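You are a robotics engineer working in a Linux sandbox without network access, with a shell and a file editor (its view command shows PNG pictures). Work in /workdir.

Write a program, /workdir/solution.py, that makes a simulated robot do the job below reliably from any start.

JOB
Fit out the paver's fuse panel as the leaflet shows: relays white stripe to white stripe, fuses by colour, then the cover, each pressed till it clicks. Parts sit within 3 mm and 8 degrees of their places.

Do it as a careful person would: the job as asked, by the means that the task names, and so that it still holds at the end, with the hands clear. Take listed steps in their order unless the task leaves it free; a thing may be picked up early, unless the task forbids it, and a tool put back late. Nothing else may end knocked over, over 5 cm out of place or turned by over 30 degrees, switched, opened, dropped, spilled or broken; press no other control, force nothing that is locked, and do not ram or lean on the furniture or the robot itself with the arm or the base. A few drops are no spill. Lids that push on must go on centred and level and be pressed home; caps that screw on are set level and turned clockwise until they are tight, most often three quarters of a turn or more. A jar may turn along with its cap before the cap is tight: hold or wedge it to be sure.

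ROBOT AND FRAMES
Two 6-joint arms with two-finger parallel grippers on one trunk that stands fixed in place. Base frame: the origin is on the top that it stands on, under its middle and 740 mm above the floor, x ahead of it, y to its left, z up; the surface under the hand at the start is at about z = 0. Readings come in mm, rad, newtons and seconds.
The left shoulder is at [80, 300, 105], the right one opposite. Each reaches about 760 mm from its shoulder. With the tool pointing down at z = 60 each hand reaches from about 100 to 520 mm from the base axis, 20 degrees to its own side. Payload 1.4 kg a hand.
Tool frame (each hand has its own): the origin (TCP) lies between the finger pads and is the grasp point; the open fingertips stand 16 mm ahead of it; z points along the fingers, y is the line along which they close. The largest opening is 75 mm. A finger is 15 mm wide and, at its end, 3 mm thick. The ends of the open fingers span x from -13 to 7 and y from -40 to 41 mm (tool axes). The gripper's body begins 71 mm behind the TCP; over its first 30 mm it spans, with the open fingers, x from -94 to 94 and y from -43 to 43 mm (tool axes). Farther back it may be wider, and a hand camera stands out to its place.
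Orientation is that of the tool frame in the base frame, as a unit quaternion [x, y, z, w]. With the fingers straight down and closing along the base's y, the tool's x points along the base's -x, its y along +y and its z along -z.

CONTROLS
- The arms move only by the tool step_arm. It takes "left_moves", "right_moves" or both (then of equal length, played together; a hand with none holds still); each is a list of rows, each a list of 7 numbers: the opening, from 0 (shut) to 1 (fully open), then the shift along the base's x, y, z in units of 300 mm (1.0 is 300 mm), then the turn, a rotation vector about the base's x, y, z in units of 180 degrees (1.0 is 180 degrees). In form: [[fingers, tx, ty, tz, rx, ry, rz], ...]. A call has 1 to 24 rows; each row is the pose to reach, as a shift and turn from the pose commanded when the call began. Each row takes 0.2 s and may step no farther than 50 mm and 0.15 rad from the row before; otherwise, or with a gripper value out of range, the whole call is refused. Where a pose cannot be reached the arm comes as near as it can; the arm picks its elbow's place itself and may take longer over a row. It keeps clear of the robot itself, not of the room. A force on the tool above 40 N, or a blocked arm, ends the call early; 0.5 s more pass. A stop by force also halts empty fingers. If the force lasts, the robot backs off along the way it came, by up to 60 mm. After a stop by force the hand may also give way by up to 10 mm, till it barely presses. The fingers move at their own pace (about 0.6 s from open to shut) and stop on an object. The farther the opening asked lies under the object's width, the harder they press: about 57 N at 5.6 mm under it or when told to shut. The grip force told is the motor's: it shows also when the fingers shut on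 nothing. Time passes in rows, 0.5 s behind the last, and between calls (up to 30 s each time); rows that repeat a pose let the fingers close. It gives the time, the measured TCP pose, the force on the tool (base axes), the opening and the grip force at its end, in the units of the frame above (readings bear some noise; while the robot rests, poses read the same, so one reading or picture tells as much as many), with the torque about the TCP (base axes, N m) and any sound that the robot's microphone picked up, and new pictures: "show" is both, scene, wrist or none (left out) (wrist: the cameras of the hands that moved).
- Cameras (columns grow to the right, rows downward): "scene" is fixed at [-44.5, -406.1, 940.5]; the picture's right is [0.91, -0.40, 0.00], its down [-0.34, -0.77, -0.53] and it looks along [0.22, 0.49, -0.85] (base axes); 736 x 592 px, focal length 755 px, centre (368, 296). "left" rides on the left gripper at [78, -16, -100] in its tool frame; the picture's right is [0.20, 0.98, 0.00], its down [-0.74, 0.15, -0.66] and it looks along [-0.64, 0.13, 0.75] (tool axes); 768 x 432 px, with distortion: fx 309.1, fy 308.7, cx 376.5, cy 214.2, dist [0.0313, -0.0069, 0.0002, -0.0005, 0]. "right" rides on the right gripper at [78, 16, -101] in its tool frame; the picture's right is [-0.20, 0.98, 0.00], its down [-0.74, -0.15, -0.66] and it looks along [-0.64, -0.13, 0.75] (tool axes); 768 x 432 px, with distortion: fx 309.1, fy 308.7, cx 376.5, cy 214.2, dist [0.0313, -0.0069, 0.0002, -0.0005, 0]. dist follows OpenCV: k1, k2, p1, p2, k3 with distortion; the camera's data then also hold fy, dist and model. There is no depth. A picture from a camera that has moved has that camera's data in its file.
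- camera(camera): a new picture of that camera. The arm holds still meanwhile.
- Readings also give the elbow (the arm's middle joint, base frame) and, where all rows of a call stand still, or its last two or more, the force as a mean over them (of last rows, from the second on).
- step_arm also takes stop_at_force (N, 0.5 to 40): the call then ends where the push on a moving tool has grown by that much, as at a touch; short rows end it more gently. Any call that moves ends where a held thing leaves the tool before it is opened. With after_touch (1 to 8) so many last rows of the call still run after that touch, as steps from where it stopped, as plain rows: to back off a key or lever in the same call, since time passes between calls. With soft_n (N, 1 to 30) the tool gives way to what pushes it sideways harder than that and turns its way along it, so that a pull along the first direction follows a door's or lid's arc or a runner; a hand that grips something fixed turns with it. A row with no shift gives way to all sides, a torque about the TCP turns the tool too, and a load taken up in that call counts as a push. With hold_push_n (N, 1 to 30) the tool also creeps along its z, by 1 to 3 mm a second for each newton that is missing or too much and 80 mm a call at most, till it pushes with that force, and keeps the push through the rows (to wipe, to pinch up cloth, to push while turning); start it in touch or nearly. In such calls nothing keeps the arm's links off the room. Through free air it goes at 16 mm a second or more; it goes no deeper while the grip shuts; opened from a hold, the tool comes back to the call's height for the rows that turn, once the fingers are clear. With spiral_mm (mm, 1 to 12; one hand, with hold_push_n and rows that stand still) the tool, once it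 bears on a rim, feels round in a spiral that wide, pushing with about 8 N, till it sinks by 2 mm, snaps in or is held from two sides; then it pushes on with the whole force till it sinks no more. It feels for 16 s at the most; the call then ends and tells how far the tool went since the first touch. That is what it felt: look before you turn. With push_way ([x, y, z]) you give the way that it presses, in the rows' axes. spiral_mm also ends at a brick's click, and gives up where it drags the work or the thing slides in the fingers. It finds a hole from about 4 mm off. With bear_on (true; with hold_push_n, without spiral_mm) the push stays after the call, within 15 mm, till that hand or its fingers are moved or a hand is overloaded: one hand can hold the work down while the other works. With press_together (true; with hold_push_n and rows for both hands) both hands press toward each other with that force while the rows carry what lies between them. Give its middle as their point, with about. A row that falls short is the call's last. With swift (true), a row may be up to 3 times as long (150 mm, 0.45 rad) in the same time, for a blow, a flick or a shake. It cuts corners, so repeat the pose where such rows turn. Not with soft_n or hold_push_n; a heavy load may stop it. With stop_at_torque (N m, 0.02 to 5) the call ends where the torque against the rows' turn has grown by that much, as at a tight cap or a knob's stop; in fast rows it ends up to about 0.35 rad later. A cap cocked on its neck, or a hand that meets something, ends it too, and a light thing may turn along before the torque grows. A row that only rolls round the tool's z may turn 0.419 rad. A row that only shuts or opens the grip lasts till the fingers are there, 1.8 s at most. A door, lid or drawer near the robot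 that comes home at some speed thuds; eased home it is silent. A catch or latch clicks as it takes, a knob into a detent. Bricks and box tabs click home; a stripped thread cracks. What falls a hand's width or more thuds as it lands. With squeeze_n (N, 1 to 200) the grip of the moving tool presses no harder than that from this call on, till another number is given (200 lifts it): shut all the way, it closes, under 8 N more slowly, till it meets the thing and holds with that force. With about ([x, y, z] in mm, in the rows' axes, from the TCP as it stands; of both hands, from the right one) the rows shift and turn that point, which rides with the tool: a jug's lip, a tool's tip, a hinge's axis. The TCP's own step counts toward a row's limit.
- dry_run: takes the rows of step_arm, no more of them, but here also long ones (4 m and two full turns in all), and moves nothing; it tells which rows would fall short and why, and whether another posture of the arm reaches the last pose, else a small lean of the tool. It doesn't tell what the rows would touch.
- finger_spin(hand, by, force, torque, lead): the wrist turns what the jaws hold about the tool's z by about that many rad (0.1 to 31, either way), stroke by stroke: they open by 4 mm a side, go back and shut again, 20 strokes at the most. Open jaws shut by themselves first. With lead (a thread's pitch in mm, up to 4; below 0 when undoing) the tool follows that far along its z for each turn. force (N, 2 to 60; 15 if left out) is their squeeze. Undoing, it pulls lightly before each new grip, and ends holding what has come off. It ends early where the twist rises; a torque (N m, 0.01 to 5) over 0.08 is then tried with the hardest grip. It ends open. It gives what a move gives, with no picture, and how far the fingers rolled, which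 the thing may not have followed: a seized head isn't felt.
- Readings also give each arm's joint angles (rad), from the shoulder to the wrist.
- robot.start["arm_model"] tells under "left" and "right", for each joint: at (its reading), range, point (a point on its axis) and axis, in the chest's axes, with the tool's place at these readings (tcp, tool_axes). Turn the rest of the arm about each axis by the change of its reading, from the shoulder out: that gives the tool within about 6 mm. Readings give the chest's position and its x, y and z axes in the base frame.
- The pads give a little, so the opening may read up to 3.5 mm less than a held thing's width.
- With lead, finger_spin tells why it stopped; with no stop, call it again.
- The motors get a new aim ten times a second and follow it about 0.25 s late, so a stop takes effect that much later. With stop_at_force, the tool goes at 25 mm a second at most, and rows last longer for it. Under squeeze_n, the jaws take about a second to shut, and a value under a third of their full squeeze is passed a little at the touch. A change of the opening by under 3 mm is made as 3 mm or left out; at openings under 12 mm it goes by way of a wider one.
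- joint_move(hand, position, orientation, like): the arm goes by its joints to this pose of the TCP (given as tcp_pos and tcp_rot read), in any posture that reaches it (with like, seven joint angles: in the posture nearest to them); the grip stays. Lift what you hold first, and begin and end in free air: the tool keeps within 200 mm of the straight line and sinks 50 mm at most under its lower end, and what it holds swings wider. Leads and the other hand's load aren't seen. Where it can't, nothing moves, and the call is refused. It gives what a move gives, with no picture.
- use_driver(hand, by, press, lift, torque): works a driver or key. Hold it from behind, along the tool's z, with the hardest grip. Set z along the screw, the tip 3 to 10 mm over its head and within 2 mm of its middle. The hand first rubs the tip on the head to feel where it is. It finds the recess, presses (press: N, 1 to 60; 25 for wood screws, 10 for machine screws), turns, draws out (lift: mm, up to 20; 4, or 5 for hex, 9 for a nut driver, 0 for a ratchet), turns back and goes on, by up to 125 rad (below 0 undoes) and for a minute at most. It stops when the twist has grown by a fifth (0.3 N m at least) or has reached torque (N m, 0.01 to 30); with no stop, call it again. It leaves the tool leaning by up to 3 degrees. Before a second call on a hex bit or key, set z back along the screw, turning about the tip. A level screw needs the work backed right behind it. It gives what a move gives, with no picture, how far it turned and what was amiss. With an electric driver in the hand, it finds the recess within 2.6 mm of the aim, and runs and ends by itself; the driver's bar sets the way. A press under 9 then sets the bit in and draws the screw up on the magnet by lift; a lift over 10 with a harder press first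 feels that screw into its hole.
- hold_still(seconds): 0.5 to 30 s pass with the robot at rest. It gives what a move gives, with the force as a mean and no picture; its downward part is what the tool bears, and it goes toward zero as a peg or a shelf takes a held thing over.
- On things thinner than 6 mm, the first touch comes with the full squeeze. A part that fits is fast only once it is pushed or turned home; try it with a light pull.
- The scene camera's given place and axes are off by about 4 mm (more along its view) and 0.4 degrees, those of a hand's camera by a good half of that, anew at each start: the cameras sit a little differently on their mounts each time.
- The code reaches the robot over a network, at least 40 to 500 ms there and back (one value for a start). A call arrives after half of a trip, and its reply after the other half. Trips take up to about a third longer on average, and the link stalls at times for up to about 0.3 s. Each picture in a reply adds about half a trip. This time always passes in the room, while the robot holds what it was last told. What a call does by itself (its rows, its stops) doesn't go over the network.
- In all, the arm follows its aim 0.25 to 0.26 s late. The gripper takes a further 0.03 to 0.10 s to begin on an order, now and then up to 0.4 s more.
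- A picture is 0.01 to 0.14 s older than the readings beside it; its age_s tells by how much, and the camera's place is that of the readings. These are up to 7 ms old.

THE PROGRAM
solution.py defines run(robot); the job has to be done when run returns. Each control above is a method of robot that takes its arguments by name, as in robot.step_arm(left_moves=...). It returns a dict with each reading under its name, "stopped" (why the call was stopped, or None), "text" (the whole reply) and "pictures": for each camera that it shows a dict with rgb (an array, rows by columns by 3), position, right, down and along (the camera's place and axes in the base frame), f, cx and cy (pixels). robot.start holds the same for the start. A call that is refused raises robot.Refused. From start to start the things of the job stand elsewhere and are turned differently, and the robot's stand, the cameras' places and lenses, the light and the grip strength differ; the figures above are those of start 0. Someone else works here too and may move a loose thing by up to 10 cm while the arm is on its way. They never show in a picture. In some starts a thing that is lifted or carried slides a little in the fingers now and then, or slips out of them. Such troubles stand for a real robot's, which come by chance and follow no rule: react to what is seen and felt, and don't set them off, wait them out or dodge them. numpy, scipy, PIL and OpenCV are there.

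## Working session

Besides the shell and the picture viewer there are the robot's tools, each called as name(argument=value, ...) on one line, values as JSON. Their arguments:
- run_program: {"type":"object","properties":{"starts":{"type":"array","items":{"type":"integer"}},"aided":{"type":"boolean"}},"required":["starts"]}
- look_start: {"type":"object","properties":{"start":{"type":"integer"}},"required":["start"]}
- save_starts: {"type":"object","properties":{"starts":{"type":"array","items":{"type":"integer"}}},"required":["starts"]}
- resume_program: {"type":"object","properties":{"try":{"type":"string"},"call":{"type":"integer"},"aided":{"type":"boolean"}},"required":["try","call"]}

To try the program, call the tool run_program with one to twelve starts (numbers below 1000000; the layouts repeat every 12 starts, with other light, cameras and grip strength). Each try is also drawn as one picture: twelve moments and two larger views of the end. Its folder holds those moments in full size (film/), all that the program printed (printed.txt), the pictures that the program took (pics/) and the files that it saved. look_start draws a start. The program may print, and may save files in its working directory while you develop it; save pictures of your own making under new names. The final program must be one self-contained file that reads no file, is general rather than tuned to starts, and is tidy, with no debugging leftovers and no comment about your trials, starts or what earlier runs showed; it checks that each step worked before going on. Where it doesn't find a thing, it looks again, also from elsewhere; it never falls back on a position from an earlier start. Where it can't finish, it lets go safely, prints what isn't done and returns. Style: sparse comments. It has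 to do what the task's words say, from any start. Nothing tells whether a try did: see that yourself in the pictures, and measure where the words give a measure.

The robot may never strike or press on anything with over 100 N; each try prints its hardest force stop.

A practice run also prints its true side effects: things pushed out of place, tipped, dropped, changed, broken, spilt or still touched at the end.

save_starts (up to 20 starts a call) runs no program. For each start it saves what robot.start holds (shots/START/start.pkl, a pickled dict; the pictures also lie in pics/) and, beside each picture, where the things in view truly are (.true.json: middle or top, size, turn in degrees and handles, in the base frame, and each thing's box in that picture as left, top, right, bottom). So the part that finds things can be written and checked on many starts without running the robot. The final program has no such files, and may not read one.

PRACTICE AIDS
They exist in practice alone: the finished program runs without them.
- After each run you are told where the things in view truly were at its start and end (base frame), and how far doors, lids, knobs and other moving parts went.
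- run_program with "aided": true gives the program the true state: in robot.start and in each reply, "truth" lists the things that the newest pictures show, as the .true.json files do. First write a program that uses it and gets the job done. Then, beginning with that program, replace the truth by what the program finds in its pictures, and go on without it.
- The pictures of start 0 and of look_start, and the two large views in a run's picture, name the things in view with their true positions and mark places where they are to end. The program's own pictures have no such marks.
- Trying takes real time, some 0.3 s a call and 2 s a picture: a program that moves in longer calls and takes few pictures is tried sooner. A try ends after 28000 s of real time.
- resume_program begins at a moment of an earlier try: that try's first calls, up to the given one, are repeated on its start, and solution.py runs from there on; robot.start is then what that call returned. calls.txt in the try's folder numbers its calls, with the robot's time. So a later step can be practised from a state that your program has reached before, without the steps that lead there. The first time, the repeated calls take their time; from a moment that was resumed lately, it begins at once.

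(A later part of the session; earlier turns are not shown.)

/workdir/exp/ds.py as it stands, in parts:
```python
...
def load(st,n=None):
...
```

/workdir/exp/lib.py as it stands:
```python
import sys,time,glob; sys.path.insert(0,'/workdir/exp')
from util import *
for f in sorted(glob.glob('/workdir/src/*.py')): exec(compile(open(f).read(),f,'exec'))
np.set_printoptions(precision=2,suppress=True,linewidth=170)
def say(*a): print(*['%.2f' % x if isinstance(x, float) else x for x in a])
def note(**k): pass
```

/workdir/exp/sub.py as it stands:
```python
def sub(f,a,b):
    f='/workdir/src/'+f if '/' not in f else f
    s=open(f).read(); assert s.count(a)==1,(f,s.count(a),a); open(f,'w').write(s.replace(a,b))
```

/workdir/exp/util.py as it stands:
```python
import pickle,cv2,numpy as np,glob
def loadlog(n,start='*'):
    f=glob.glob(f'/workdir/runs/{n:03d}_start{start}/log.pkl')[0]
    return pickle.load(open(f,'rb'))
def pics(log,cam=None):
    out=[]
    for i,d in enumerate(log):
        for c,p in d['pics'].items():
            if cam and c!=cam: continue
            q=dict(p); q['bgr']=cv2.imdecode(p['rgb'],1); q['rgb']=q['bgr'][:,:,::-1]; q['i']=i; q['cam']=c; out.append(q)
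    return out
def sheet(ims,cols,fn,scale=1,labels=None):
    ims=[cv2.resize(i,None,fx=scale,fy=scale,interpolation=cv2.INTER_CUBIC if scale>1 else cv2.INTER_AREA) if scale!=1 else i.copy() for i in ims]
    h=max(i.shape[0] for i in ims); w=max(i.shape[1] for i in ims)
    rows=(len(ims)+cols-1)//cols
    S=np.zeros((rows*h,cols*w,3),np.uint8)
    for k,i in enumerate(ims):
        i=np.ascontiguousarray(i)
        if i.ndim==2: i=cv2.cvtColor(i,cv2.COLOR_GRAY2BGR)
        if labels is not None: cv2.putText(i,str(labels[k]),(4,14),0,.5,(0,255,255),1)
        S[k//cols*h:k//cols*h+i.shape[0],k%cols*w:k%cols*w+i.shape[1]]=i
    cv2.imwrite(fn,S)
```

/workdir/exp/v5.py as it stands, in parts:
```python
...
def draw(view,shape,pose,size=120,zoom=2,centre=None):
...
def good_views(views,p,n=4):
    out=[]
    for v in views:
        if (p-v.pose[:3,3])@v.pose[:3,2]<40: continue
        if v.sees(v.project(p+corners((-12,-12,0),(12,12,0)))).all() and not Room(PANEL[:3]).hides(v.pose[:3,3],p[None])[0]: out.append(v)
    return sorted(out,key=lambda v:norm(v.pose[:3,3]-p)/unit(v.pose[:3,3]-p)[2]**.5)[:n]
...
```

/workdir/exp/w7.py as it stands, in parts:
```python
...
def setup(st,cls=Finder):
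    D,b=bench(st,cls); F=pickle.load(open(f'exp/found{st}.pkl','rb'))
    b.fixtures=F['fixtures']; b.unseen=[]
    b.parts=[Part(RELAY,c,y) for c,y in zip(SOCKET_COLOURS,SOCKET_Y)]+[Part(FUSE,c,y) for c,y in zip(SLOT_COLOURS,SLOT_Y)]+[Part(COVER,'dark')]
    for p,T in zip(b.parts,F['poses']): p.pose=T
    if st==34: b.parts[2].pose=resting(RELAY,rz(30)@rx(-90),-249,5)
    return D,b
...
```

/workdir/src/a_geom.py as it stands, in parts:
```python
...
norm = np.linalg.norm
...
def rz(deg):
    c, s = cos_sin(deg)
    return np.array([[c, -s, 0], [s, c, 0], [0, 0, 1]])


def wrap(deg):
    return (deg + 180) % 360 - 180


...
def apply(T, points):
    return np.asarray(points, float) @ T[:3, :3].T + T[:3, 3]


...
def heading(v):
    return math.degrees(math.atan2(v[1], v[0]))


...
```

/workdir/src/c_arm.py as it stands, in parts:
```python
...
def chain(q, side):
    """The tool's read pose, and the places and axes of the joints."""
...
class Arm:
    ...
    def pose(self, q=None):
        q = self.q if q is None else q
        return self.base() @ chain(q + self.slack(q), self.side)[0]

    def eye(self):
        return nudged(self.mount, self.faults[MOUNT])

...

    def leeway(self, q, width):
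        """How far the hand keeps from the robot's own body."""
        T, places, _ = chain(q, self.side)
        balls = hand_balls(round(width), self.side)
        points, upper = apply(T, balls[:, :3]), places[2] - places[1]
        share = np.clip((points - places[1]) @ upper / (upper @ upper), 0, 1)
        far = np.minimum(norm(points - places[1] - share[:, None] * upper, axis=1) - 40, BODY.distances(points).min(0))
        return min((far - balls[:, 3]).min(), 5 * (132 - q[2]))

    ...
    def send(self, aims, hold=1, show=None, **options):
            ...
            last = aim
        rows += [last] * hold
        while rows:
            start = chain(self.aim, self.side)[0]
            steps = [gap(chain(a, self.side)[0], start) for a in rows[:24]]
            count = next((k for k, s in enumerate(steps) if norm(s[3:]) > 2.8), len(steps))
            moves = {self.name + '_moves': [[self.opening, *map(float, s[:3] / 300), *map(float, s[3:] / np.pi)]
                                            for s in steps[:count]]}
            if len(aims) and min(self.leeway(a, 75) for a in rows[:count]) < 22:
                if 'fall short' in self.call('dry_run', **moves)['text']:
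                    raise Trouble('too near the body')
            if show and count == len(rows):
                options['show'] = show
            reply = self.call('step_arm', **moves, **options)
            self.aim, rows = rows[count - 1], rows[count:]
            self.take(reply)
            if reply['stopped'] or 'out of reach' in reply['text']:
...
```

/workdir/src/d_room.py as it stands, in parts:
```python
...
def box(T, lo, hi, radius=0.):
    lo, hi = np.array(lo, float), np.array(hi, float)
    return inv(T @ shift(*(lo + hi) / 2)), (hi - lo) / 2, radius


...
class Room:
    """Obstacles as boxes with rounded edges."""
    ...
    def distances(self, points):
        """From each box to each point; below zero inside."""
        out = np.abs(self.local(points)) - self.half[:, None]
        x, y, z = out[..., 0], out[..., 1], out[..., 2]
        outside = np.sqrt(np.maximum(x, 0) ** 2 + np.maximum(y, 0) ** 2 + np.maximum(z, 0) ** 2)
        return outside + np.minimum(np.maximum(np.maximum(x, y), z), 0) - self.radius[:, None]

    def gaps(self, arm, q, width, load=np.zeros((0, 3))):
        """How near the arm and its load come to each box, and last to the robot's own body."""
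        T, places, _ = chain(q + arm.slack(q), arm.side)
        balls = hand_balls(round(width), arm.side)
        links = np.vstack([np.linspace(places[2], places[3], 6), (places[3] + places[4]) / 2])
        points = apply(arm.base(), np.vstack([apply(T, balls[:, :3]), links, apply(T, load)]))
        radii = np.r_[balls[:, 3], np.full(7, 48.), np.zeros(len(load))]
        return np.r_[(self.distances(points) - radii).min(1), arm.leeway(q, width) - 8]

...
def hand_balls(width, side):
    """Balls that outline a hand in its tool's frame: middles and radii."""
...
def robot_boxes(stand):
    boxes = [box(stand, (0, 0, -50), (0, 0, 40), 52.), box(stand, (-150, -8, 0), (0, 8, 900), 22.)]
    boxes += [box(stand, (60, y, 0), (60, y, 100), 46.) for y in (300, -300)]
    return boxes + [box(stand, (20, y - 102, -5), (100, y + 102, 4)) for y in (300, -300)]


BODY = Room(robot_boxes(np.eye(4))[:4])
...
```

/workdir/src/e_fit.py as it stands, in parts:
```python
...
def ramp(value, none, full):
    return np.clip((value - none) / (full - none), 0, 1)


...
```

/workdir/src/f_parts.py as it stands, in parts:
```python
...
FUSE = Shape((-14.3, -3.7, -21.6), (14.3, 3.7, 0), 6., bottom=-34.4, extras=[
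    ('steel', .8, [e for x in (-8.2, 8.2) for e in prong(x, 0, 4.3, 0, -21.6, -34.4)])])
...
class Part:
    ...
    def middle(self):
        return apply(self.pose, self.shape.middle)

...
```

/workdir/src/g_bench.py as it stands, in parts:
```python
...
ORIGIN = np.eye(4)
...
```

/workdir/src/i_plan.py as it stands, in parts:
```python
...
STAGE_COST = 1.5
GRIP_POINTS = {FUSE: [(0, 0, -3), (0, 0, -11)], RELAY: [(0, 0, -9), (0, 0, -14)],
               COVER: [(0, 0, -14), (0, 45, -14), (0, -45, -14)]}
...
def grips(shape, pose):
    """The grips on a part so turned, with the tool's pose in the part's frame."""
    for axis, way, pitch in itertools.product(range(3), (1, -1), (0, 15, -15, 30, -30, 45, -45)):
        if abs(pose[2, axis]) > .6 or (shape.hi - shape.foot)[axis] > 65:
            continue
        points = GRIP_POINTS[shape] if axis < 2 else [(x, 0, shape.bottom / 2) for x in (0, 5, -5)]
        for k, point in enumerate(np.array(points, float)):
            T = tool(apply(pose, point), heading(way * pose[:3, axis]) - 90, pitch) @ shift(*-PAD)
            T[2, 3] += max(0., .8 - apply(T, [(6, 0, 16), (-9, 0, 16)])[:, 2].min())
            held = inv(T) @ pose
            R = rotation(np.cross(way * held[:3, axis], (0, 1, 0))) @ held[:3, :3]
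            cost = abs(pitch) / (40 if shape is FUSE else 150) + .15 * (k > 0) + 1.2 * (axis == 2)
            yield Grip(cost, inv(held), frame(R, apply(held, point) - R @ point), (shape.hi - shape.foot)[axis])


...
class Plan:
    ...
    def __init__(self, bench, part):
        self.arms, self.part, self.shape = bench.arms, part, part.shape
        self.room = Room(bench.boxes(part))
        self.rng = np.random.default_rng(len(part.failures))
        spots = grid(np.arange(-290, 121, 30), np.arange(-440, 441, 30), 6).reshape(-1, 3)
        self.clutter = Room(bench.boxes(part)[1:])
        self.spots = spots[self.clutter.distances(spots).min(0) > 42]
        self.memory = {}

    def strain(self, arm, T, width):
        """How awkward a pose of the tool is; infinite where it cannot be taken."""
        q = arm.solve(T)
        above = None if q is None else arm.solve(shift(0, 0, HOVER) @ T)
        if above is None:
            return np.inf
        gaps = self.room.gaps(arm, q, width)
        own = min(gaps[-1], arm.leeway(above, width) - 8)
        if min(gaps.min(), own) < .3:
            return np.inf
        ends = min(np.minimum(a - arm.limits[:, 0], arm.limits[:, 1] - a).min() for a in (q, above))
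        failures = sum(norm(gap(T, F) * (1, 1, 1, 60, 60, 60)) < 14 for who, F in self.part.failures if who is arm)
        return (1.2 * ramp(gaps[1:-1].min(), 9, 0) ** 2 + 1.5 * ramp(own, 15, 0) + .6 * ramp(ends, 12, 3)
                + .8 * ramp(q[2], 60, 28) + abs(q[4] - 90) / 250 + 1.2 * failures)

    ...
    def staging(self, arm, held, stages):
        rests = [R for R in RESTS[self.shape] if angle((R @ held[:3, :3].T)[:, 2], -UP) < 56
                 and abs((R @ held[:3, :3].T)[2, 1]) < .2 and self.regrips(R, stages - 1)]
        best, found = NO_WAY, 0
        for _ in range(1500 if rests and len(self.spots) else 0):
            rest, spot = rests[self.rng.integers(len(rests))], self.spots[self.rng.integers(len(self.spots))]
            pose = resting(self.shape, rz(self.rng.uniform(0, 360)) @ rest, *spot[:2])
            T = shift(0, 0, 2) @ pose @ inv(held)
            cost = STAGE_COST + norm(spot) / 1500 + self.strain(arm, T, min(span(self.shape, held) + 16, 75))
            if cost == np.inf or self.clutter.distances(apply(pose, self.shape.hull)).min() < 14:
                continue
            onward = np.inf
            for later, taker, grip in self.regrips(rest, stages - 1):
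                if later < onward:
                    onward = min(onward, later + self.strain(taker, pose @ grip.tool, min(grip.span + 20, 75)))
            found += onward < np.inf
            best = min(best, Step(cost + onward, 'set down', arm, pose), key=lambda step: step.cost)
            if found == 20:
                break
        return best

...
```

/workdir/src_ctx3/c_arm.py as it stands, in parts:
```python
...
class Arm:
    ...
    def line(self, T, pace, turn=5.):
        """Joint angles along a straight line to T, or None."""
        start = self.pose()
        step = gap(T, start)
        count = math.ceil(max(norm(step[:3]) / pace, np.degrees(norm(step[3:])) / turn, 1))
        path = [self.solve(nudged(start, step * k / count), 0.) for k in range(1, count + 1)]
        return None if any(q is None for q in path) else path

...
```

```bash
cd /workdir; cat > exp/w9.py <<'E'
exec(open('/workdir/exp/lib.py').read())
import re
from scipy.optimize import minimize
out=pickle.load(open('runs/017_start0/dry.pkl','rb'))
S=[]
for qs,op,t in out:
    bad='every row is in reach' not in t
    if bad and not re.search(r'8 \(row',t): continue
    T,pl,_=chain(qs[-1],1); balls=hand_balls(round(75*op),1); P=apply(T,balls[:,:3])
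    S.append((bad,P,balls[:,3],T,op,t,qs[-1]))
y=np.array([s[0] for s in S]); P=np.array([s[1] for s in S]); R=S[0][2]; B=hand_balls(0,1)
grp=np.where(B[:,3]==0,np.where(B[:,2]>-10,0,1),np.where(B[:,3]==18,2,np.where(B[:,3]==38,4,3)))
rho=np.hypot(P[...,0],P[...,1]); Z=P[...,2]
def sd(a,b): return np.hypot(np.maximum(a,0),np.maximum(b,0))+np.minimum(np.maximum(a,b),0)
def parts(x):
    d1=sd(rho-x[0],Z-x[1]); d2=sd(sd(np.abs(P[...,0]-x[10])-x[2],np.abs(P[...,1])-x[3]),Z-x[4]); d3=rho-x[5]
    return np.array([d1,d2,d3])-R-np.r_[0,x[6:10]][grp]
def model(x): return parts(x).min((0,2))
def loss(x):
    g=model(x); return np.logaddexp(0,np.where(y,g,-g)/2).clip(0,4).mean()
rng=np.random.default_rng(0); m=np.array([60,50,40,40,90,25,0,0,0,0,0.]); C=np.eye(11)*100
for it in range(45):
    X=rng.multivariate_normal(m,C,90); l=np.array([loss(x) for x in X]); E=X[np.argsort(l)[:18]]
    C=.6*C+.4*(E-m).T@(E-m)/18+.01*np.eye(11); m=E.mean(0)
print(m.round(),loss(m)); g=model(m)
for lo in range(-20,24,4):
    k=(g>=lo)&(g<lo+4); print(lo,k.sum(),y[k].sum(),end=' | ')
print()
D=parts(m)
for k in list(np.argsort(-g*y)[:6])+list(np.argsort(g*~y)[:6]):
    s=S[k]; o,b=np.unravel_index(D[:,k].argmin(),(3,len(B))); print(y[k],g[k].round(1),s[3][:3,3].round(),s[3][:3,2].round(1),s[3][:3,0].round(1),s[4],o,B[b],s[6].round())
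E
python3 exp/w9.py
```

```text
[ 42.  32.  -2.  13.  60. -31.  22.  57.  40. -49.  -1.] 0.2671460321154262
-20 53 52 | -16 65 63 | -12 65 62 | -8 74 66 | -4 66 42 | 0 68 27 | 4 72 5 | 8 45 4 | 12 30 0 | 16 26 0 | 20 24 0 | 
True 27.3 [ 65. -76.  22.] [-0.2  0.3 -0.9] [-0.6  0.8  0.3] 0.55 2 [  78.  -16. -100.   22.] [82. 51. 60. 85. 81. 28.]
True 11.4 [ 82. -60.  26.] [ 0.2 -0.  -1. ] [-1.   0.  -0.2] 0.0 0 [-11.  46. -84.  18.] [ 85.  22. 100.  57. 102.  83.]
True 11.3 [ 69. -70.  27.] [-0.1  0.2 -1. ] [-0.5  0.9  0.2] 0.55 2 [  78.  -16. -100.   22.] [84. 46. 67. 80. 85. 22.]
True 8.6 [52. 67. 22.] [-0.6 -0.  -0.8] [ 0.8  0.  -0.6] 0.0 2 [-78.  46. -84.  18.] [  74.    3.  129.   61.   51. -110.]
True 8.3 [72. 30. 26.] [-0.3  0.2 -0.9] [-0.8  0.4  0.3] 0.0 0 [  6.   -12.52 -18.     0.  ] [ 72.  23. 107.  65.  76.  43.]
True 6.5 [ 66. -29.  20.] [-0.6 -0.2 -0.7] [-0.7 -0.3  0.7] 0.0 0 [  6.    12.52 -18.     0.  ] [ 63.  23. 121.  41.  48.  83.]
False -34.7 [98. 36. 21.] [ 0.6 -0.2 -0.8] [-0.8  0.2 -0.6] 0.0 0 [  78.  -16. -100.   22.] [ 96.  -2. 133.  41. 127.  77.]
False -30.5 [104. -16.  24.] [ 0.4 -0.4 -0.8] [-0.6  0.6 -0.6] 0.55 0 [  78.  -16. -100.   22.] [ 90.  -1. 133.  20. 114.  38.]
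False -21.8 [101.  -2.  15.] [ 0.4 -0.3 -0.9] [-0.7  0.5 -0.4] 0.55 0 [  78.  -16. -100.   22.] [ 87.   3. 127.  32. 110.  47.]
False -17.6 [96. 52. 15.] [ 0.4 -0.  -0.9] [-0.9  0.1 -0.4] 0.55 1 [  78.  -16. -100.   22.] [ 87.  -2. 131.  46. 112.  78.]
False -15.8 [107. -31.  22.] [ 0.2  0.3 -0.9] [0.5 0.8 0.4] 0.0 0 [-44. -46. -84.  18.] [ 91.  43.  77.  79. 102. -30.]
False -14.9 [100. -18.  16.] [ 0.3 -0.3 -0.9] [-0.6  0.7 -0.4] 0.0 0 [  78.  -16. -100.   22.] [ 86.   6. 124.  31. 103.  34.]
```

```bash
cd /workdir; cat > exp/w10.py <<'E'
exec(open('/workdir/exp/w9.py').read().split('rng=np.random')[0])
rows=[]
for s in S:
    T=s[3]; tip=apply(T,(0,0,16)); a=heading(tip); Q=rz(-a)@T[:3,:3]
    rows.append((np.hypot(*tip[:2]),s[0],s[4]*75,a,wrap(heading(Q[:,1])-90),np.degrees(np.arcsin(T[2,0]))*-1,tip[2],s[6][2]))
A=np.array(rows)
print('r bad width azimuth yaw(rel radial) pitch z q2')
print(A[(A[:,1]==0)&(A[:,0]<72)][np.argsort(A[(A[:,1]==0)&(A[:,0]<72),0])].round()[:40].astype(int).tolist())
im=np.full((700,1400,3),255,np.uint8)
for r,b,w,a,yw,p,z,q2 in A:
    if q2>128: continue
    x=int((w>0)*700+350+((yw+360)%360-180)*1.9); yy=int(350-p*7)
    cv2.putText(im,'%d'%r,(x-8,yy),0,.42,(0,0,255) if b else (0,140,0),1)
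for x in (350-171,350,350+171,1050-171,1050,1050+171,700): cv2.line(im,(x,0),(x,700),(200,200,200),1)
cv2.line(im,(0,350),(1400,350),(200,200,200),1); cv2.imwrite('v/a.png',im)
E
python3 exp/w10.py
```

```text
r bad width azimuth yaw(rel radial) pitch z q2
[[53, 0, 0, -28, 18, -38, 5, 95], [54, 0, 0, -26, 5, -38, 4, 86], [54, 0, 41, 23, -177, 40, 6, 133], [54, 0, 41, 11, -27, -32, 2, 103], [54, 0, 41, -25, 3, -44, 2, 81], [54, 0, 41, -26, 3, -35, 8, 86], [57, 0, 0, 17, 173, 34, 3, 123], [57, 0, 41, -49, 19, -21, 10, 84], [57, 0, 41, 7, -9, -32, 11, 111], [57, 0, 41, -22, 32, -39, 5, 113], [57, 0, 0, 1, 16, -20, 7, 123], [57, 0, 41, -1, -6, -28, 5, 107], [58, 0, 41, 17, 170, 42, 11, 120], [58, 0, 41, 37, 169, 28, 7, 132], [58, 0, 41, -18, 20, -42, 4, 106], [58, 0, 0, -9, 6, -27, 1, 109], [58, 0, 41, 16, 4, -42, 10, 130], [59, 0, 41, 5, -3, -36, 7, 113], [60, 0, 41, 7, 12, -40, 9, 126], [60, 0, 41, 12, -172, 29, 8, 125], [60, 0, 0, 31, -34, -43, 8, 113], [61, 0, 0, 24, -32, -32, 6, 111], [61, 0, 0, -13, -4, -24, 5, 98], [63, 0, 0, -29, 12, -31, 10, 90], [66, 0, 41, 18, 163, 34, 1, 119], [66, 0, 0, -6, 0, -33, 3, 103], [66, 0, 0, 24, -24, -29, 2, 118], [67, 0, 0, -40, 33, -10, 10, 101], [67, 0, 41, 1, 22, -38, 4, 128], [68, 0, 0, 2, -24, -24, 1, 100], [68, 0, 41, 3, 177, 34, 5, 114], [68, 0, 0, -2, -172, 24, 12, 115], [69, 0, 41, 27, 152, 39, 2, 120], [69, 0, 0, -24, 40, -13, 5, 115], [69, 0, 0, -10, 31, -6, 3, 119], [70, 0, 41, 30, -178, 33, 12, 135], [70, 0, 41, 24, -18, -23, 8, 122], [70, 0, 0, -1, -3, -29, 6, 107], [70, 0, 0, -18, -10, -39, 2, 76], [71, 0, 0, -5, -24, -23, 10, 93]]
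```

View /workdir/v/a.png

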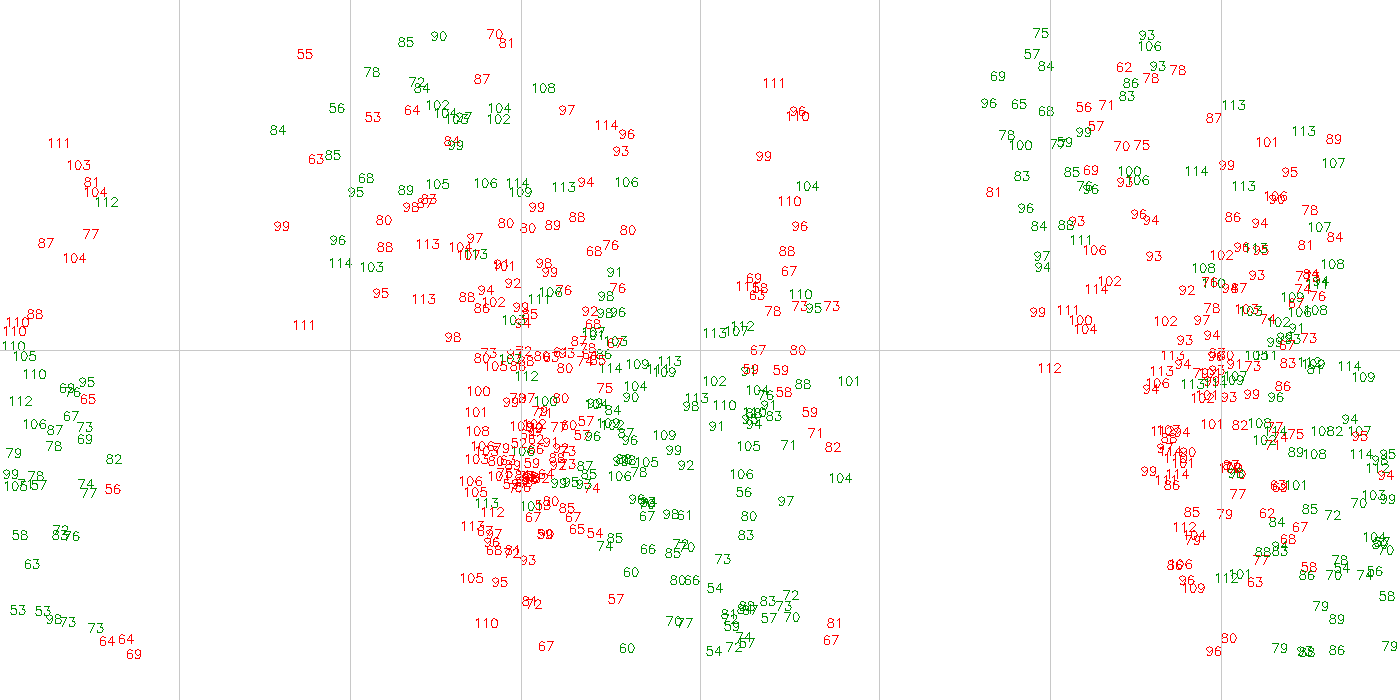

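```bash
cd /workdir; cat > exp/w11.py <<'E'
exec(open('/workdir/exp/w9.py').read().split('rng=np.random')[0])
old=pickle.load(open('runs/016_start0/dry.pkl','rb'))
keep=[s for s in S if s[6][2]<127]
Ts=np.array([s[3] for s in keep]); y=np.array([s[0] for s in keep]); W=np.array([s[4] for s in keep])
def model(x,n):
    out=[]
    for k in range(n):
        c=x[3+4*k:7+4*k]
        for sg in (1,-1):
            p=Ts[:,:3,:3]@np.array([c[0],sg*c[1],c[2]])+Ts[:,:3,3]; rho=np.hypot(p[:,0],p[:,1])
            out.append(np.minimum(sd(rho-x[0],p[:,2]-x[1]),rho-x[2])-c[3])
    return np.min(out,0)
for n in (1,2,3):
  for seed in (0,1):
    rng=np.random.default_rng(seed); m=np.array([50,50,25]+[0,20,-40,30,-40,20,-90,30,50,0,-90,20][:4*n],float); C=np.diag([.01]+[400.]*(len(m)-1))
    loss=lambda x: np.logaddexp(0,np.where(y,1,-1)*model(x,n)/1.5).clip(0,4).mean()
    for it in range(70):
        X=rng.multivariate_normal(m,C,200); l=np.array([loss(x) for x in X]); E=X[np.argsort(l)[:40]]
        C=.6*C+.4*(E-m).T@(E-m)/40+.001*np.eye(len(m)); m=E.mean(0)
    g=model(m,n); print(n,m.round(),round(loss(m),3),'wrong',((g<0)!=y).sum(),'of',len(y),'worst',(g*y).max().round(1))
E
python3 exp/w11.py
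```

```text
1 [ 31.  21.   0. -21.  23. -58.  82.] 0.257 wrong 55 of 570 worst 37.2
1 [ 54.  24.  30. -20.  21. -54.  58.] 0.254 wrong 52 of 570 worst 35.2
2 [  48.   35.   40.  -11.   29.  -35.   36.  -80.   45. -117.   16.] 0.172 wrong 36 of 570 worst 40.9
2 [  50.   64.    5.   -9.   34.  -19.   23.  -49.   29. -126.   74.] 0.184 wrong 37 of 570 worst 50.0
3 [  50.   36.   42.  -11.   30.  -34.   34.  -80.   45. -117.   14.   46.    0. -171.   15.] 0.136 wrong 31 of 570 worst 41.2
3 [  50.  106.  -67.   -9.   35.  -19.   22. -121.   53. -191.  113.   42.    0. -233.  125.] 0.105 wrong 23 of 570 worst 45.8
```

```bash
cd /workdir; cat > exp/w12.py <<'E'
exec(open('/workdir/exp/w9.py').read().split('rng=np.random')[0])
keep=[s for s in S if s[6][2]<127]
Ts=np.array([s[3] for s in keep]); y=np.array([s[0] for s in keep])
res=[]
for w in (40,60,75):
  for zmax in (20,0,-10,-25):
    B=hand_balls(w,1); B=B[B[:,2]<zmax]; P=np.array([apply(T,B[:,:3]) for T in Ts])
    for h in (0,20,40):
      for r2 in (10,22,30,38):
        g=(Room([box(ORIGIN,(0,0,-50),(0,0,h),52.),box(ORIGIN,(-150,-8,0),(0,8,900),r2)]).distances(P.reshape(-1,3)).min(0).reshape(len(Ts),-1)-B[:,3]).min(1)
        e=[((g<t)!=y).sum() for t in range(-20,30)]; t=np.argmin(e)-20
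        res.append((min(e),w,zmax,h,r2,t,[(int(((g>=t+a)&(g<t+a+5)).sum()),int(y[(g>=t+a)&(g<t+a+5)].sum())) for a in range(-15,20,5)]))
for r in sorted(res)[:8]: print(r)
E
python3 exp/w12.py
```

```text
(np.int64(33), 75, 0, 40, 10, np.int64(-1), [(60, 60), (51, 51), (75, 70), (73, 14), (57, 6), (46, 6), (34, 0)])
(np.int64(38), 75, -10, 40, 10, np.int64(-1), [(57, 57), (52, 52), (73, 69), (72, 18), (54, 8), (50, 6), (30, 0)])
(np.int64(48), 75, 20, 40, 10, np.int64(-1), [(61, 61), (51, 47), (81, 64), (69, 13), (68, 6), (42, 6), (32, 0)])
(np.int64(50), 75, -25, 40, 10, np.int64(1), [(55, 55), (62, 61), (68, 57), (59, 17), (76, 13), (30, 4), (38, 3)])
(np.int64(52), 75, 0, 20, 10, np.int64(3), [(53, 53), (55, 55), (83, 66), (80, 19), (55, 8), (49, 5), (39, 2)])
(np.int64(54), 75, -10, 20, 10, np.int64(6), [(55, 55), (67, 64), (74, 53), (84, 20), (54, 5), (43, 4), (32, 0)])
(np.int64(55), 60, -10, 40, 10, np.int64(4), [(56, 56), (65, 62), (86, 61), (75, 17), (55, 8), (40, 0), (31, 2)])
(np.int64(56), 60, -25, 40, 10, np.int64(6), [(61, 60), (71, 68), (76, 50), (82, 16), (47, 6), (42, 3), (27, 1)])
```

```bash
cd /workdir; cat > /tmp/p.py <<'E'
exec(open('/workdir/exp/sub.py').read())
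sub('c_arm.py','''    def leeway(self, q, width):
        """How far the hand keeps from the robot's own body."""
        T, places, _ = chain(q, self.side)
        balls = hand_balls(round(width), self.side)
''','''    def leeway(self, q):
        """How far the hand keeps from where the robot guards its own body."""
        T, places, _ = chain(q, self.side)
        balls = hand_balls(75, self.side)
        balls = balls[balls[:, 2] < 0]
''')
sub('c_arm.py',"axis=1) - 40, BODY","axis=1) - 48, BODY")
sub('c_arm.py',"5 * (132 - q[2]))","5 * (131 - q[2]))")
sub('c_arm.py',"min(self.leeway(a, 75) for a in rows[:count]) < 22","min(map(self.leeway, rows[:count])) < 18")
sub('d_room.py',"arm.leeway(q, width) - 8]","arm.leeway(q)]")
sub('d_room.py',"box(stand, (-150, -8, 0), (0, 8, 900), 22.)","box(stand, (-150, -8, 0), (0, 8, 900), 18.)")
sub('i_plan.py','''        own = min(gaps[-1], arm.leeway(above, width) - 8)
        if min(gaps.min(), own) < .3:
''','''        own = min(gaps[-1], arm.leeway(above))
        bulk = (apply(T, [(-94, 0, -71), (78, 0, -100)])[:, 2] - (0, 22)).min()
        if min(gaps.min(), own, bulk - 4) < .3:
''')
sub('i_plan.py',"+ 1.5 * ramp(own, 15, 0) + .6 * ramp(ends, 12, 3)\n                +","+ 1.5 * ramp(own, 15, 0) + ramp(bulk, 14, 4)\n                + .6 * ramp(ends, 12, 3) +")
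sub('i_plan.py',"30, -30, 45, -45)","30, -30, 45, -40)")
sub('i_plan.py',"FUSE: [(0, 0, -3), (0, 0, -11)]","FUSE: [(0, 0, -3), (0, 0, -11), (0, 0, -18)]")
sub('i_plan.py',"np.arange(-290, 121, 30)","np.arange(-290, 71, 30)")
sub('i_plan.py',"norm(spot) / 1500","norm(spot) / 900")
E
python3 /tmp/p.py
export OMP_NUM_THREADS=1 OPENBLAS_NUM_THREADS=1; (timeout 560 python3 -u exp/w7.py 24 25 26 27 28 29 > /tmp/a.txt 2>&1 &  timeout 560 python3 -u exp/w7.py 30 31 32 33 34 35 > /tmp/b.txt 2>&1; wait); cat /tmp/a.txt /tmp/b.txt | sed 's/ sp17//g; s/ tilt0//g; s/ax0 //g' | grep -v ' [01]\.[0-9]  *[0-9]*s [LR](th90) pv'
```

```text
--- layout 0
 grey relay   5.2 178s L(th-105 tilt15) dn(-20,400) L(th50 tilt40) dn(70,220) L(th-0) ins 0.5
 brown relay  3.5  4s R(th-45 tilt45) dn(-230,-200) L(th-0) ins 0.5
 grey relay   3.3  3s R(th-45 tilt45) dn(-200,-260) L(th-0) ins 0.5
 orange fuse  1.2  0s L(th105 tilt15) pv-25 ins 0.1
 yellow fuse  2.0  1s L(th90) pv-50 ins 0.1
 green fuse   4.6  4s L(ax2 th80 tilt15) dn(-200,-200) L(th90) pv-25 ins 0.1
 blue fuse    0.5  0s L(th15 tilt15) ins 0.1
 green fuse   3.8  3s L(th-120 tilt30) dn(-80,400) L(th90) pv-25 ins 0.1
 red fuse     2.6  1s L(th120 tilt30 sp10) pv-25 ins 0.1
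 cover        0.0  0s L(th-0 sp16) ins 0.0
--- layout 1
 grey relay   5.1 21s R(th120 tilt30) dn(40,-320) R(th50 tilt40) dn(-110,100) L(th-0) ins 0.5
 brown relay  7.8 10s R(ax2 th-84 tilt15) dn(-20,-260) R(th50 tilt40) dn(-110,70) L(th-0) ins 0.5
 grey relay   4.5 24s R(th90) dn(-200,70) R(th50 tilt40) dn(-110,100) L(th-0) ins 0.5
 yellow fuse  1.3  1s R(th105 tilt15) pv-100 ins 0.2
 green fuse   1.0  1s L(th105 tilt15) pv50 ins 0.1
 green fuse   2.8  3s L(th-90) dn(-50,400) L(th90) pv50 ins 0.1
 red fuse     4.8  4s L(th120 tilt30) dn(-110,10) L(th90) pv50 ins 0.1
 cover        0.0  0s L(th-0 sp16) ins 0.0
--- layout 2
 grey relay   6.0 28s L(th-120 tilt30) dn(-110,160) R(th-45 tilt45) dn(-200,40) L(ax1 th-0) ins 0.5
 brown relay  4.6 30s R(th-90) dn(-110,10) R(th-45 tilt45) dn(-200,40) L(th-0) ins 0.5
 grey relay   4.7 15s L(th90) dn(-110,40) R(th-45 tilt45) dn(-200,40) L(th-0) ins 0.5
 orange fuse  0.2  1s L(ax1 th0) ins 0.1
 yellow fuse  4.4  5s R(ax2 th11) dn(-110,10) L(th90) pv75 ins 0.1
 blue fuse    3.3  1s L(th104 tilt45) pv50 ins 0.1
 green fuse   2.3  3s R(th-90) dn(-110,10) L(th90) pv75 ins 0.1
 red fuse     2.8  3s L(th-75 tilt15) dn(-110,40) L(th90) pv75 ins 0.1
 cover        0.0  0s L(th-0 sp16) ins 0.0
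--- layout 3
 grey relay   5.1 129s L(th90) dn(-50,-320) R(th50 tilt40) dn(-110,10) L(ax1 th15 tilt15) ins 1.1
--- layout 6
 grey relay   5.1 10s L(th75 tilt15) dn(-140,400) L(th50 tilt40) dn(70,220) L(ax1 th-0) ins 0.5
 brown relay  5.0 15s R(th-105 tilt15) dn(-50,-290) R(th50 tilt40) dn(-110,10) L(th-0) ins 0.5
 grey relay   3.2  2s R(th-45 tilt45) dn(-290,-260) L(th-0) ins 0.5
 orange fuse  6.1  2s R(ax2 th4 tilt15) dn(-200,-290) L(th90) pv-25 ins 0.1
 yellow fuse  4.9  4s R(ax2 th71 tilt15) dn(-20,-230) L(th90) pv-50 ins 0.1
 blue fuse    1.4  1s L(th105 tilt15) pv-25 ins 0.1
 green fuse   4.9  4s L(ax2 th-66 tilt15) dn(-110,10) L(th90) pv-25 ins 0.1
 cover        0.0  0s L(th-0 sp16) ins 0.0
--- layout 7
 grey relay   4.5 12s R(th90) dn(-20,-350) R(th50 tilt40) dn(-140,70) L(ax1 th-0) ins 0.5
 brown relay  3.7  6s R(th50 tilt40) dn(-110,70) L(th-0) ins 0.5
 grey relay   5.0 12s R(th105 tilt15) dn(-200,40) R(th50 tilt40) dn(-110,40) L(th-0) ins 0.7
 yellow fuse  4.3  4s L(th-87 tilt15 sp10) dn(-110,40) L(th90) pv75 ins 0.1
 blue fuse    inf  1s NO WAY
 green fuse   4.0  3s R(th-90) dn(-170,10) L(th90) pv75 ins 0.1
 cover        0.4  0s L(th-0 sp16) ins 0.4
--- layout 8
 grey relay   5.0 16s R(th120 tilt30) dn(-20,-380) R(th50 tilt40) dn(-110,130) L(ax1 th-0) ins 0.5
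 brown relay  4.6 13s L(th-90) dn(-110,70) R(th-45 tilt45) dn(-170,70) L(th-0) ins 0.5
 grey relay   5.2 11s R(th-60 tilt30) dn(40,-320) R(th50 tilt40) dn(-140,70) L(th-0) ins 0.7
 green fuse   3.1  2s L(th120 tilt30) pv100 ins 0.1
 blue fuse    2.6  5s R(th90) dn(-140,40) L(th90) pv75 ins 0.1
 green fuse   inf  1s NO WAY
 red fuse     1.5  1s L(th105 tilt15) pv75 ins 0.1
 cover        2.3  1s L(th-0 sp16) dn(-50,220) L(th-0 sp16) ins 0.3
--- layout 9
 grey relay   4.7 12s L(th90) dn(10,250) L(th50 tilt40) dn(40,250) L(th-0) ins 0.5
 brown relay  4.5 16s R(th-90) dn(40,-320) R(th50 tilt40) dn(-110,100) L(th-0) ins 0.6
 grey relay   5.1 178s L(th-105 tilt15) dn(-110,40) L(th50 tilt40) dn(-110,70) L(th-0) ins 0.9
 orange fuse  inf  1s NO WAY
 yellow fuse  0.9  1s R(th89) pv-100 ins 0.2
 green fuse   1.8  1s L(th105 tilt15) pv100 ins 0.1
 blue fuse    3.1  3s R(th-105 tilt15) dn(-200,-80) L(th90) pv100 ins 0.1
 green fuse   4.6  4s L(ax2 th-43 tilt15) dn(-110,100) L(th90) pv100 ins 0.1
 red fuse     2.6  3s R(th-90) dn(-110,40) L(th90) pv100 ins 0.1
 cover        0.6  0s L(th-0 sp16) ins 0.6
--- layout 10
 grey relay   3.1  1s R(ax1 th47 tilt40) dn(10,250) L(ax1 th-0) ins 0.7
 brown relay  5.0 104s L(th-90) dn(-80,250) R(th50 tilt40) dn(-110,160) L(th-0) ins 1.0
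 grey relay   6.5 23s L(ax2 th-88 tilt15) dn(-200,130) L(th50 tilt40) dn(-110,10) R(th-0) ins 0.6
 orange fuse  3.5  3s L(th-90) dn(-110,10) R(th90) pv-50 ins 0.1
 yellow fuse  3.0  2s R(th90) dn(-110,100) R(th90) pv-50 ins 0.3
 blue fuse    1.7  1s R(th75 tilt15 sp10) pv-50 ins 0.2
 green fuse   2.7  1s R(th50 tilt40) pv25 ins 0.1
 cover        1.7  1s L(th-0 sp16) dn(-170,100) R(th-0 sp16) ins 0.0
--- layout 11
 grey relay   5.3 29s L(th-105 tilt15) dn(-140,100) L(th-45 tilt45) dn(-110,130) L(ax1 th-0) ins 0.5
 brown relay  4.6 17s L(th90) dn(-200,40) L(th50 tilt40) dn(-110,10) L(th-0) ins 0.6
 grey relay   4.7  8s R(th90) dn(-110,160) R(th-45 tilt45) dn(-200,130) R(th-0) ins 0.6
 orange fuse  0.9  1s R(th75 tilt15) pv-75 ins 0.1
 green fuse   inf  1s NO WAY
 green fuse   0.4  1s R(ax1 th0) ins 0.4
 red fuse     7.2  2s R(ax2 th-13 tilt40) dn(-20,-290) R(th90) pv-75 ins 0.3
 cover        1.9  3s L(th-15 tilt15 sp16) dn(-170,100) R(th-0 sp16) ins 0.0
```

```bash
cd /workdir; cat > exp/w13.py <<'E'
exec(open('/workdir/exp/w7.py').read())
ims=[];lab=[]
for st,k in ((31,6),(32,7),(33,3),(35,5),(31,4),(26,6)):
    D,b=setup(st); p=b.parts[k]
    vs=good_views(D['views'],p.middle(),3)
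    print(st,p.name,p.middle(),p.pose[:3,:3].T.round(2).tolist(),[(t['centre'],t['tilt']) for t in D['things'] if t['name']==p.name])
    ims+=[draw(v,FUSE,p.pose,150,1.7) for v in vs[:2]]; lab+=[st,st]
sheet(ims,6,'v/a.png',1,lab)
E
python3 exp/w13.py
```

```text
31 blue fuse [-111.04 -318.99    7.06] [[-0.92, -0.38, -0.07], [0.02, -0.22, 0.98], [-0.39, 0.9, 0.21]] [([222.0, -275.0, 5.0], 79)]
32 green fuse [-73.27 -96.47   6.47] [[0.71, 0.71, -0.0], [0.15, -0.16, -0.98], [-0.69, 0.69, -0.22]] [([261.0, -51.0, 9.0], 105), ([258.0, -115.0, 4.0], 89)]
33 orange fuse [ -76.04 -112.7     8.47] [[-0.78, -0.61, 0.12], [-0.02, 0.22, 0.97], [-0.62, 0.76, -0.19]] [([258.0, -118.0, 10.0], 102)]
35 green fuse [-193.05 -200.67    4.1 ] [[0.43, -0.9, 0.0], [0.0, 0.0, 1.0], [-0.9, -0.43, 0.0]] [([215.0, -168.0, 22.0], 0), ([143.0, -248.0, 4.0], 89)]
31 yellow fuse [-75.18 -91.21   7.64] [[-0.4, -0.92, 0.02], [-0.19, 0.1, 0.98], [-0.9, 0.38, -0.21]] [([261.0, -44.0, 8.0], 103)]
26 blue fuse [-308.25 -231.16    2.38] [[-0.76, 0.65, 0.05], [-0.37, -0.36, -0.86], [-0.54, -0.67, 0.51]] [([27.0, -175.0, 4.0], 89)]
```

View /workdir/v/a.png

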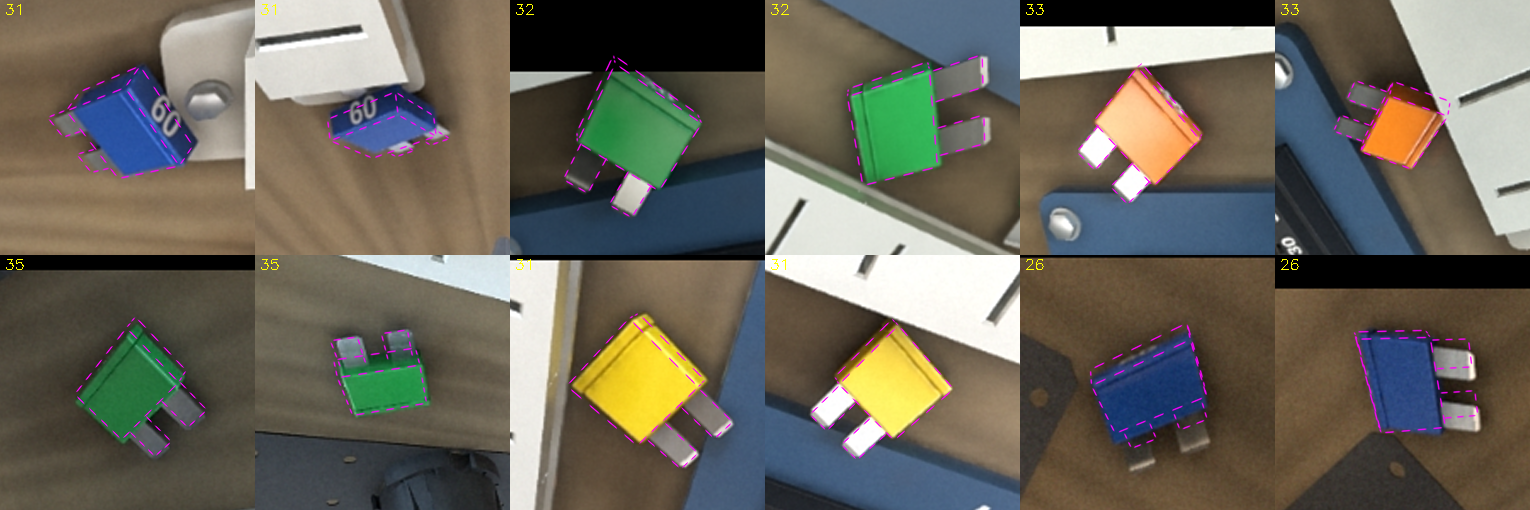

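```bash
cd /workdir; cat > exp/w14.py <<'E'
exec(open('/workdir/exp/lib.py').read())
import re
rows=[]
for qs,op,t in pickle.load(open('runs/016_start0/dry.pkl','rb')):
    if 'every row is in reach' in t: ks=[(23,0),(21,0)]
    else:
        k=int(re.search(r'rows? (\d+)',t).group(1))-1; ks=[(k,1)]+([(k-2,0)] if k>2 else [])
    rows+=[(qs[k],b) for k,b in ks]
B=hand_balls(75,1); B=B[B[:,2]<0]
D=[]
for q,b in rows:
    T,pl,_=chain(q,1); P=apply(T,B[:,:3])
    if (Room(robot_boxes(ORIGIN)[:2]).distances(P)-B[:,3]).min()<12 or (P[:,2]-B[:,3]).min()<0: continue
    up=pl[2]-pl[1]; sh=np.clip((P-pl[1])@up/(up@up),0,1)
    D.append((b,q,norm(P-pl[1]-sh[:,None]*up,axis=1)-B[:,3],np.hypot(P[:,0]-60,P[:,1]-300),P[:,2],T))
y=np.array([d[0] for d in D])>0; U=np.array([d[2].min() for d in D]); RH=np.array([d[3] for d in D]); Z=np.array([d[4] for d in D]); Q=np.array([d[1] for d in D])
print(len(y),y.sum()); res=[]
for h in (60,80,100,120,140):
    F=(np.hypot(RH,np.maximum(Z-h,0))-B[:,3]).min(1)
    for r1 in range(20,90,4):
        for r2 in range(20,90,4):
            for q2 in (128,131,134,137,140,150):
                g=np.minimum(np.minimum(U-r1,F-r2),5*(q2-Q[:,2])); res.append((((g<0)!=y).sum(),h,r1,r2,q2))
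for r in sorted(res)[:6]: print(r)
_,h,r1,r2,q2=sorted(res)[0]; F=(np.hypot(RH,np.maximum(Z-h,0))-B[:,3]).min(1); g=np.minimum(U-r1,F-r2)
im=np.full((500,900,3),255,np.uint8)
for a,b,c in zip(g,Q[:,2],y): cv2.circle(im,(int(200+a*8),int(480-(b-110)*11)),3,(0,0,255) if c else (0,150,0),-1)
for b in (120,130,140,150): cv2.line(im,(0,480-(b-110)*11),(900,480-(b-110)*11),(180,180,180),1)
for a in (0,20,40): cv2.line(im,(200+a*8,0),(200+a*8,500),(180,180,180),1)
cv2.imwrite('v/a.png',im)
E
python3 exp/w14.py
```

```text
1103 137
(np.int64(90), 100, 32, 68, 150)
(np.int64(91), 100, 28, 68, 150)
(np.int64(91), 100, 36, 68, 150)
(np.int64(97), 100, 32, 64, 150)
(np.int64(97), 100, 36, 64, 150)
(np.int64(98), 100, 28, 64, 150)
```

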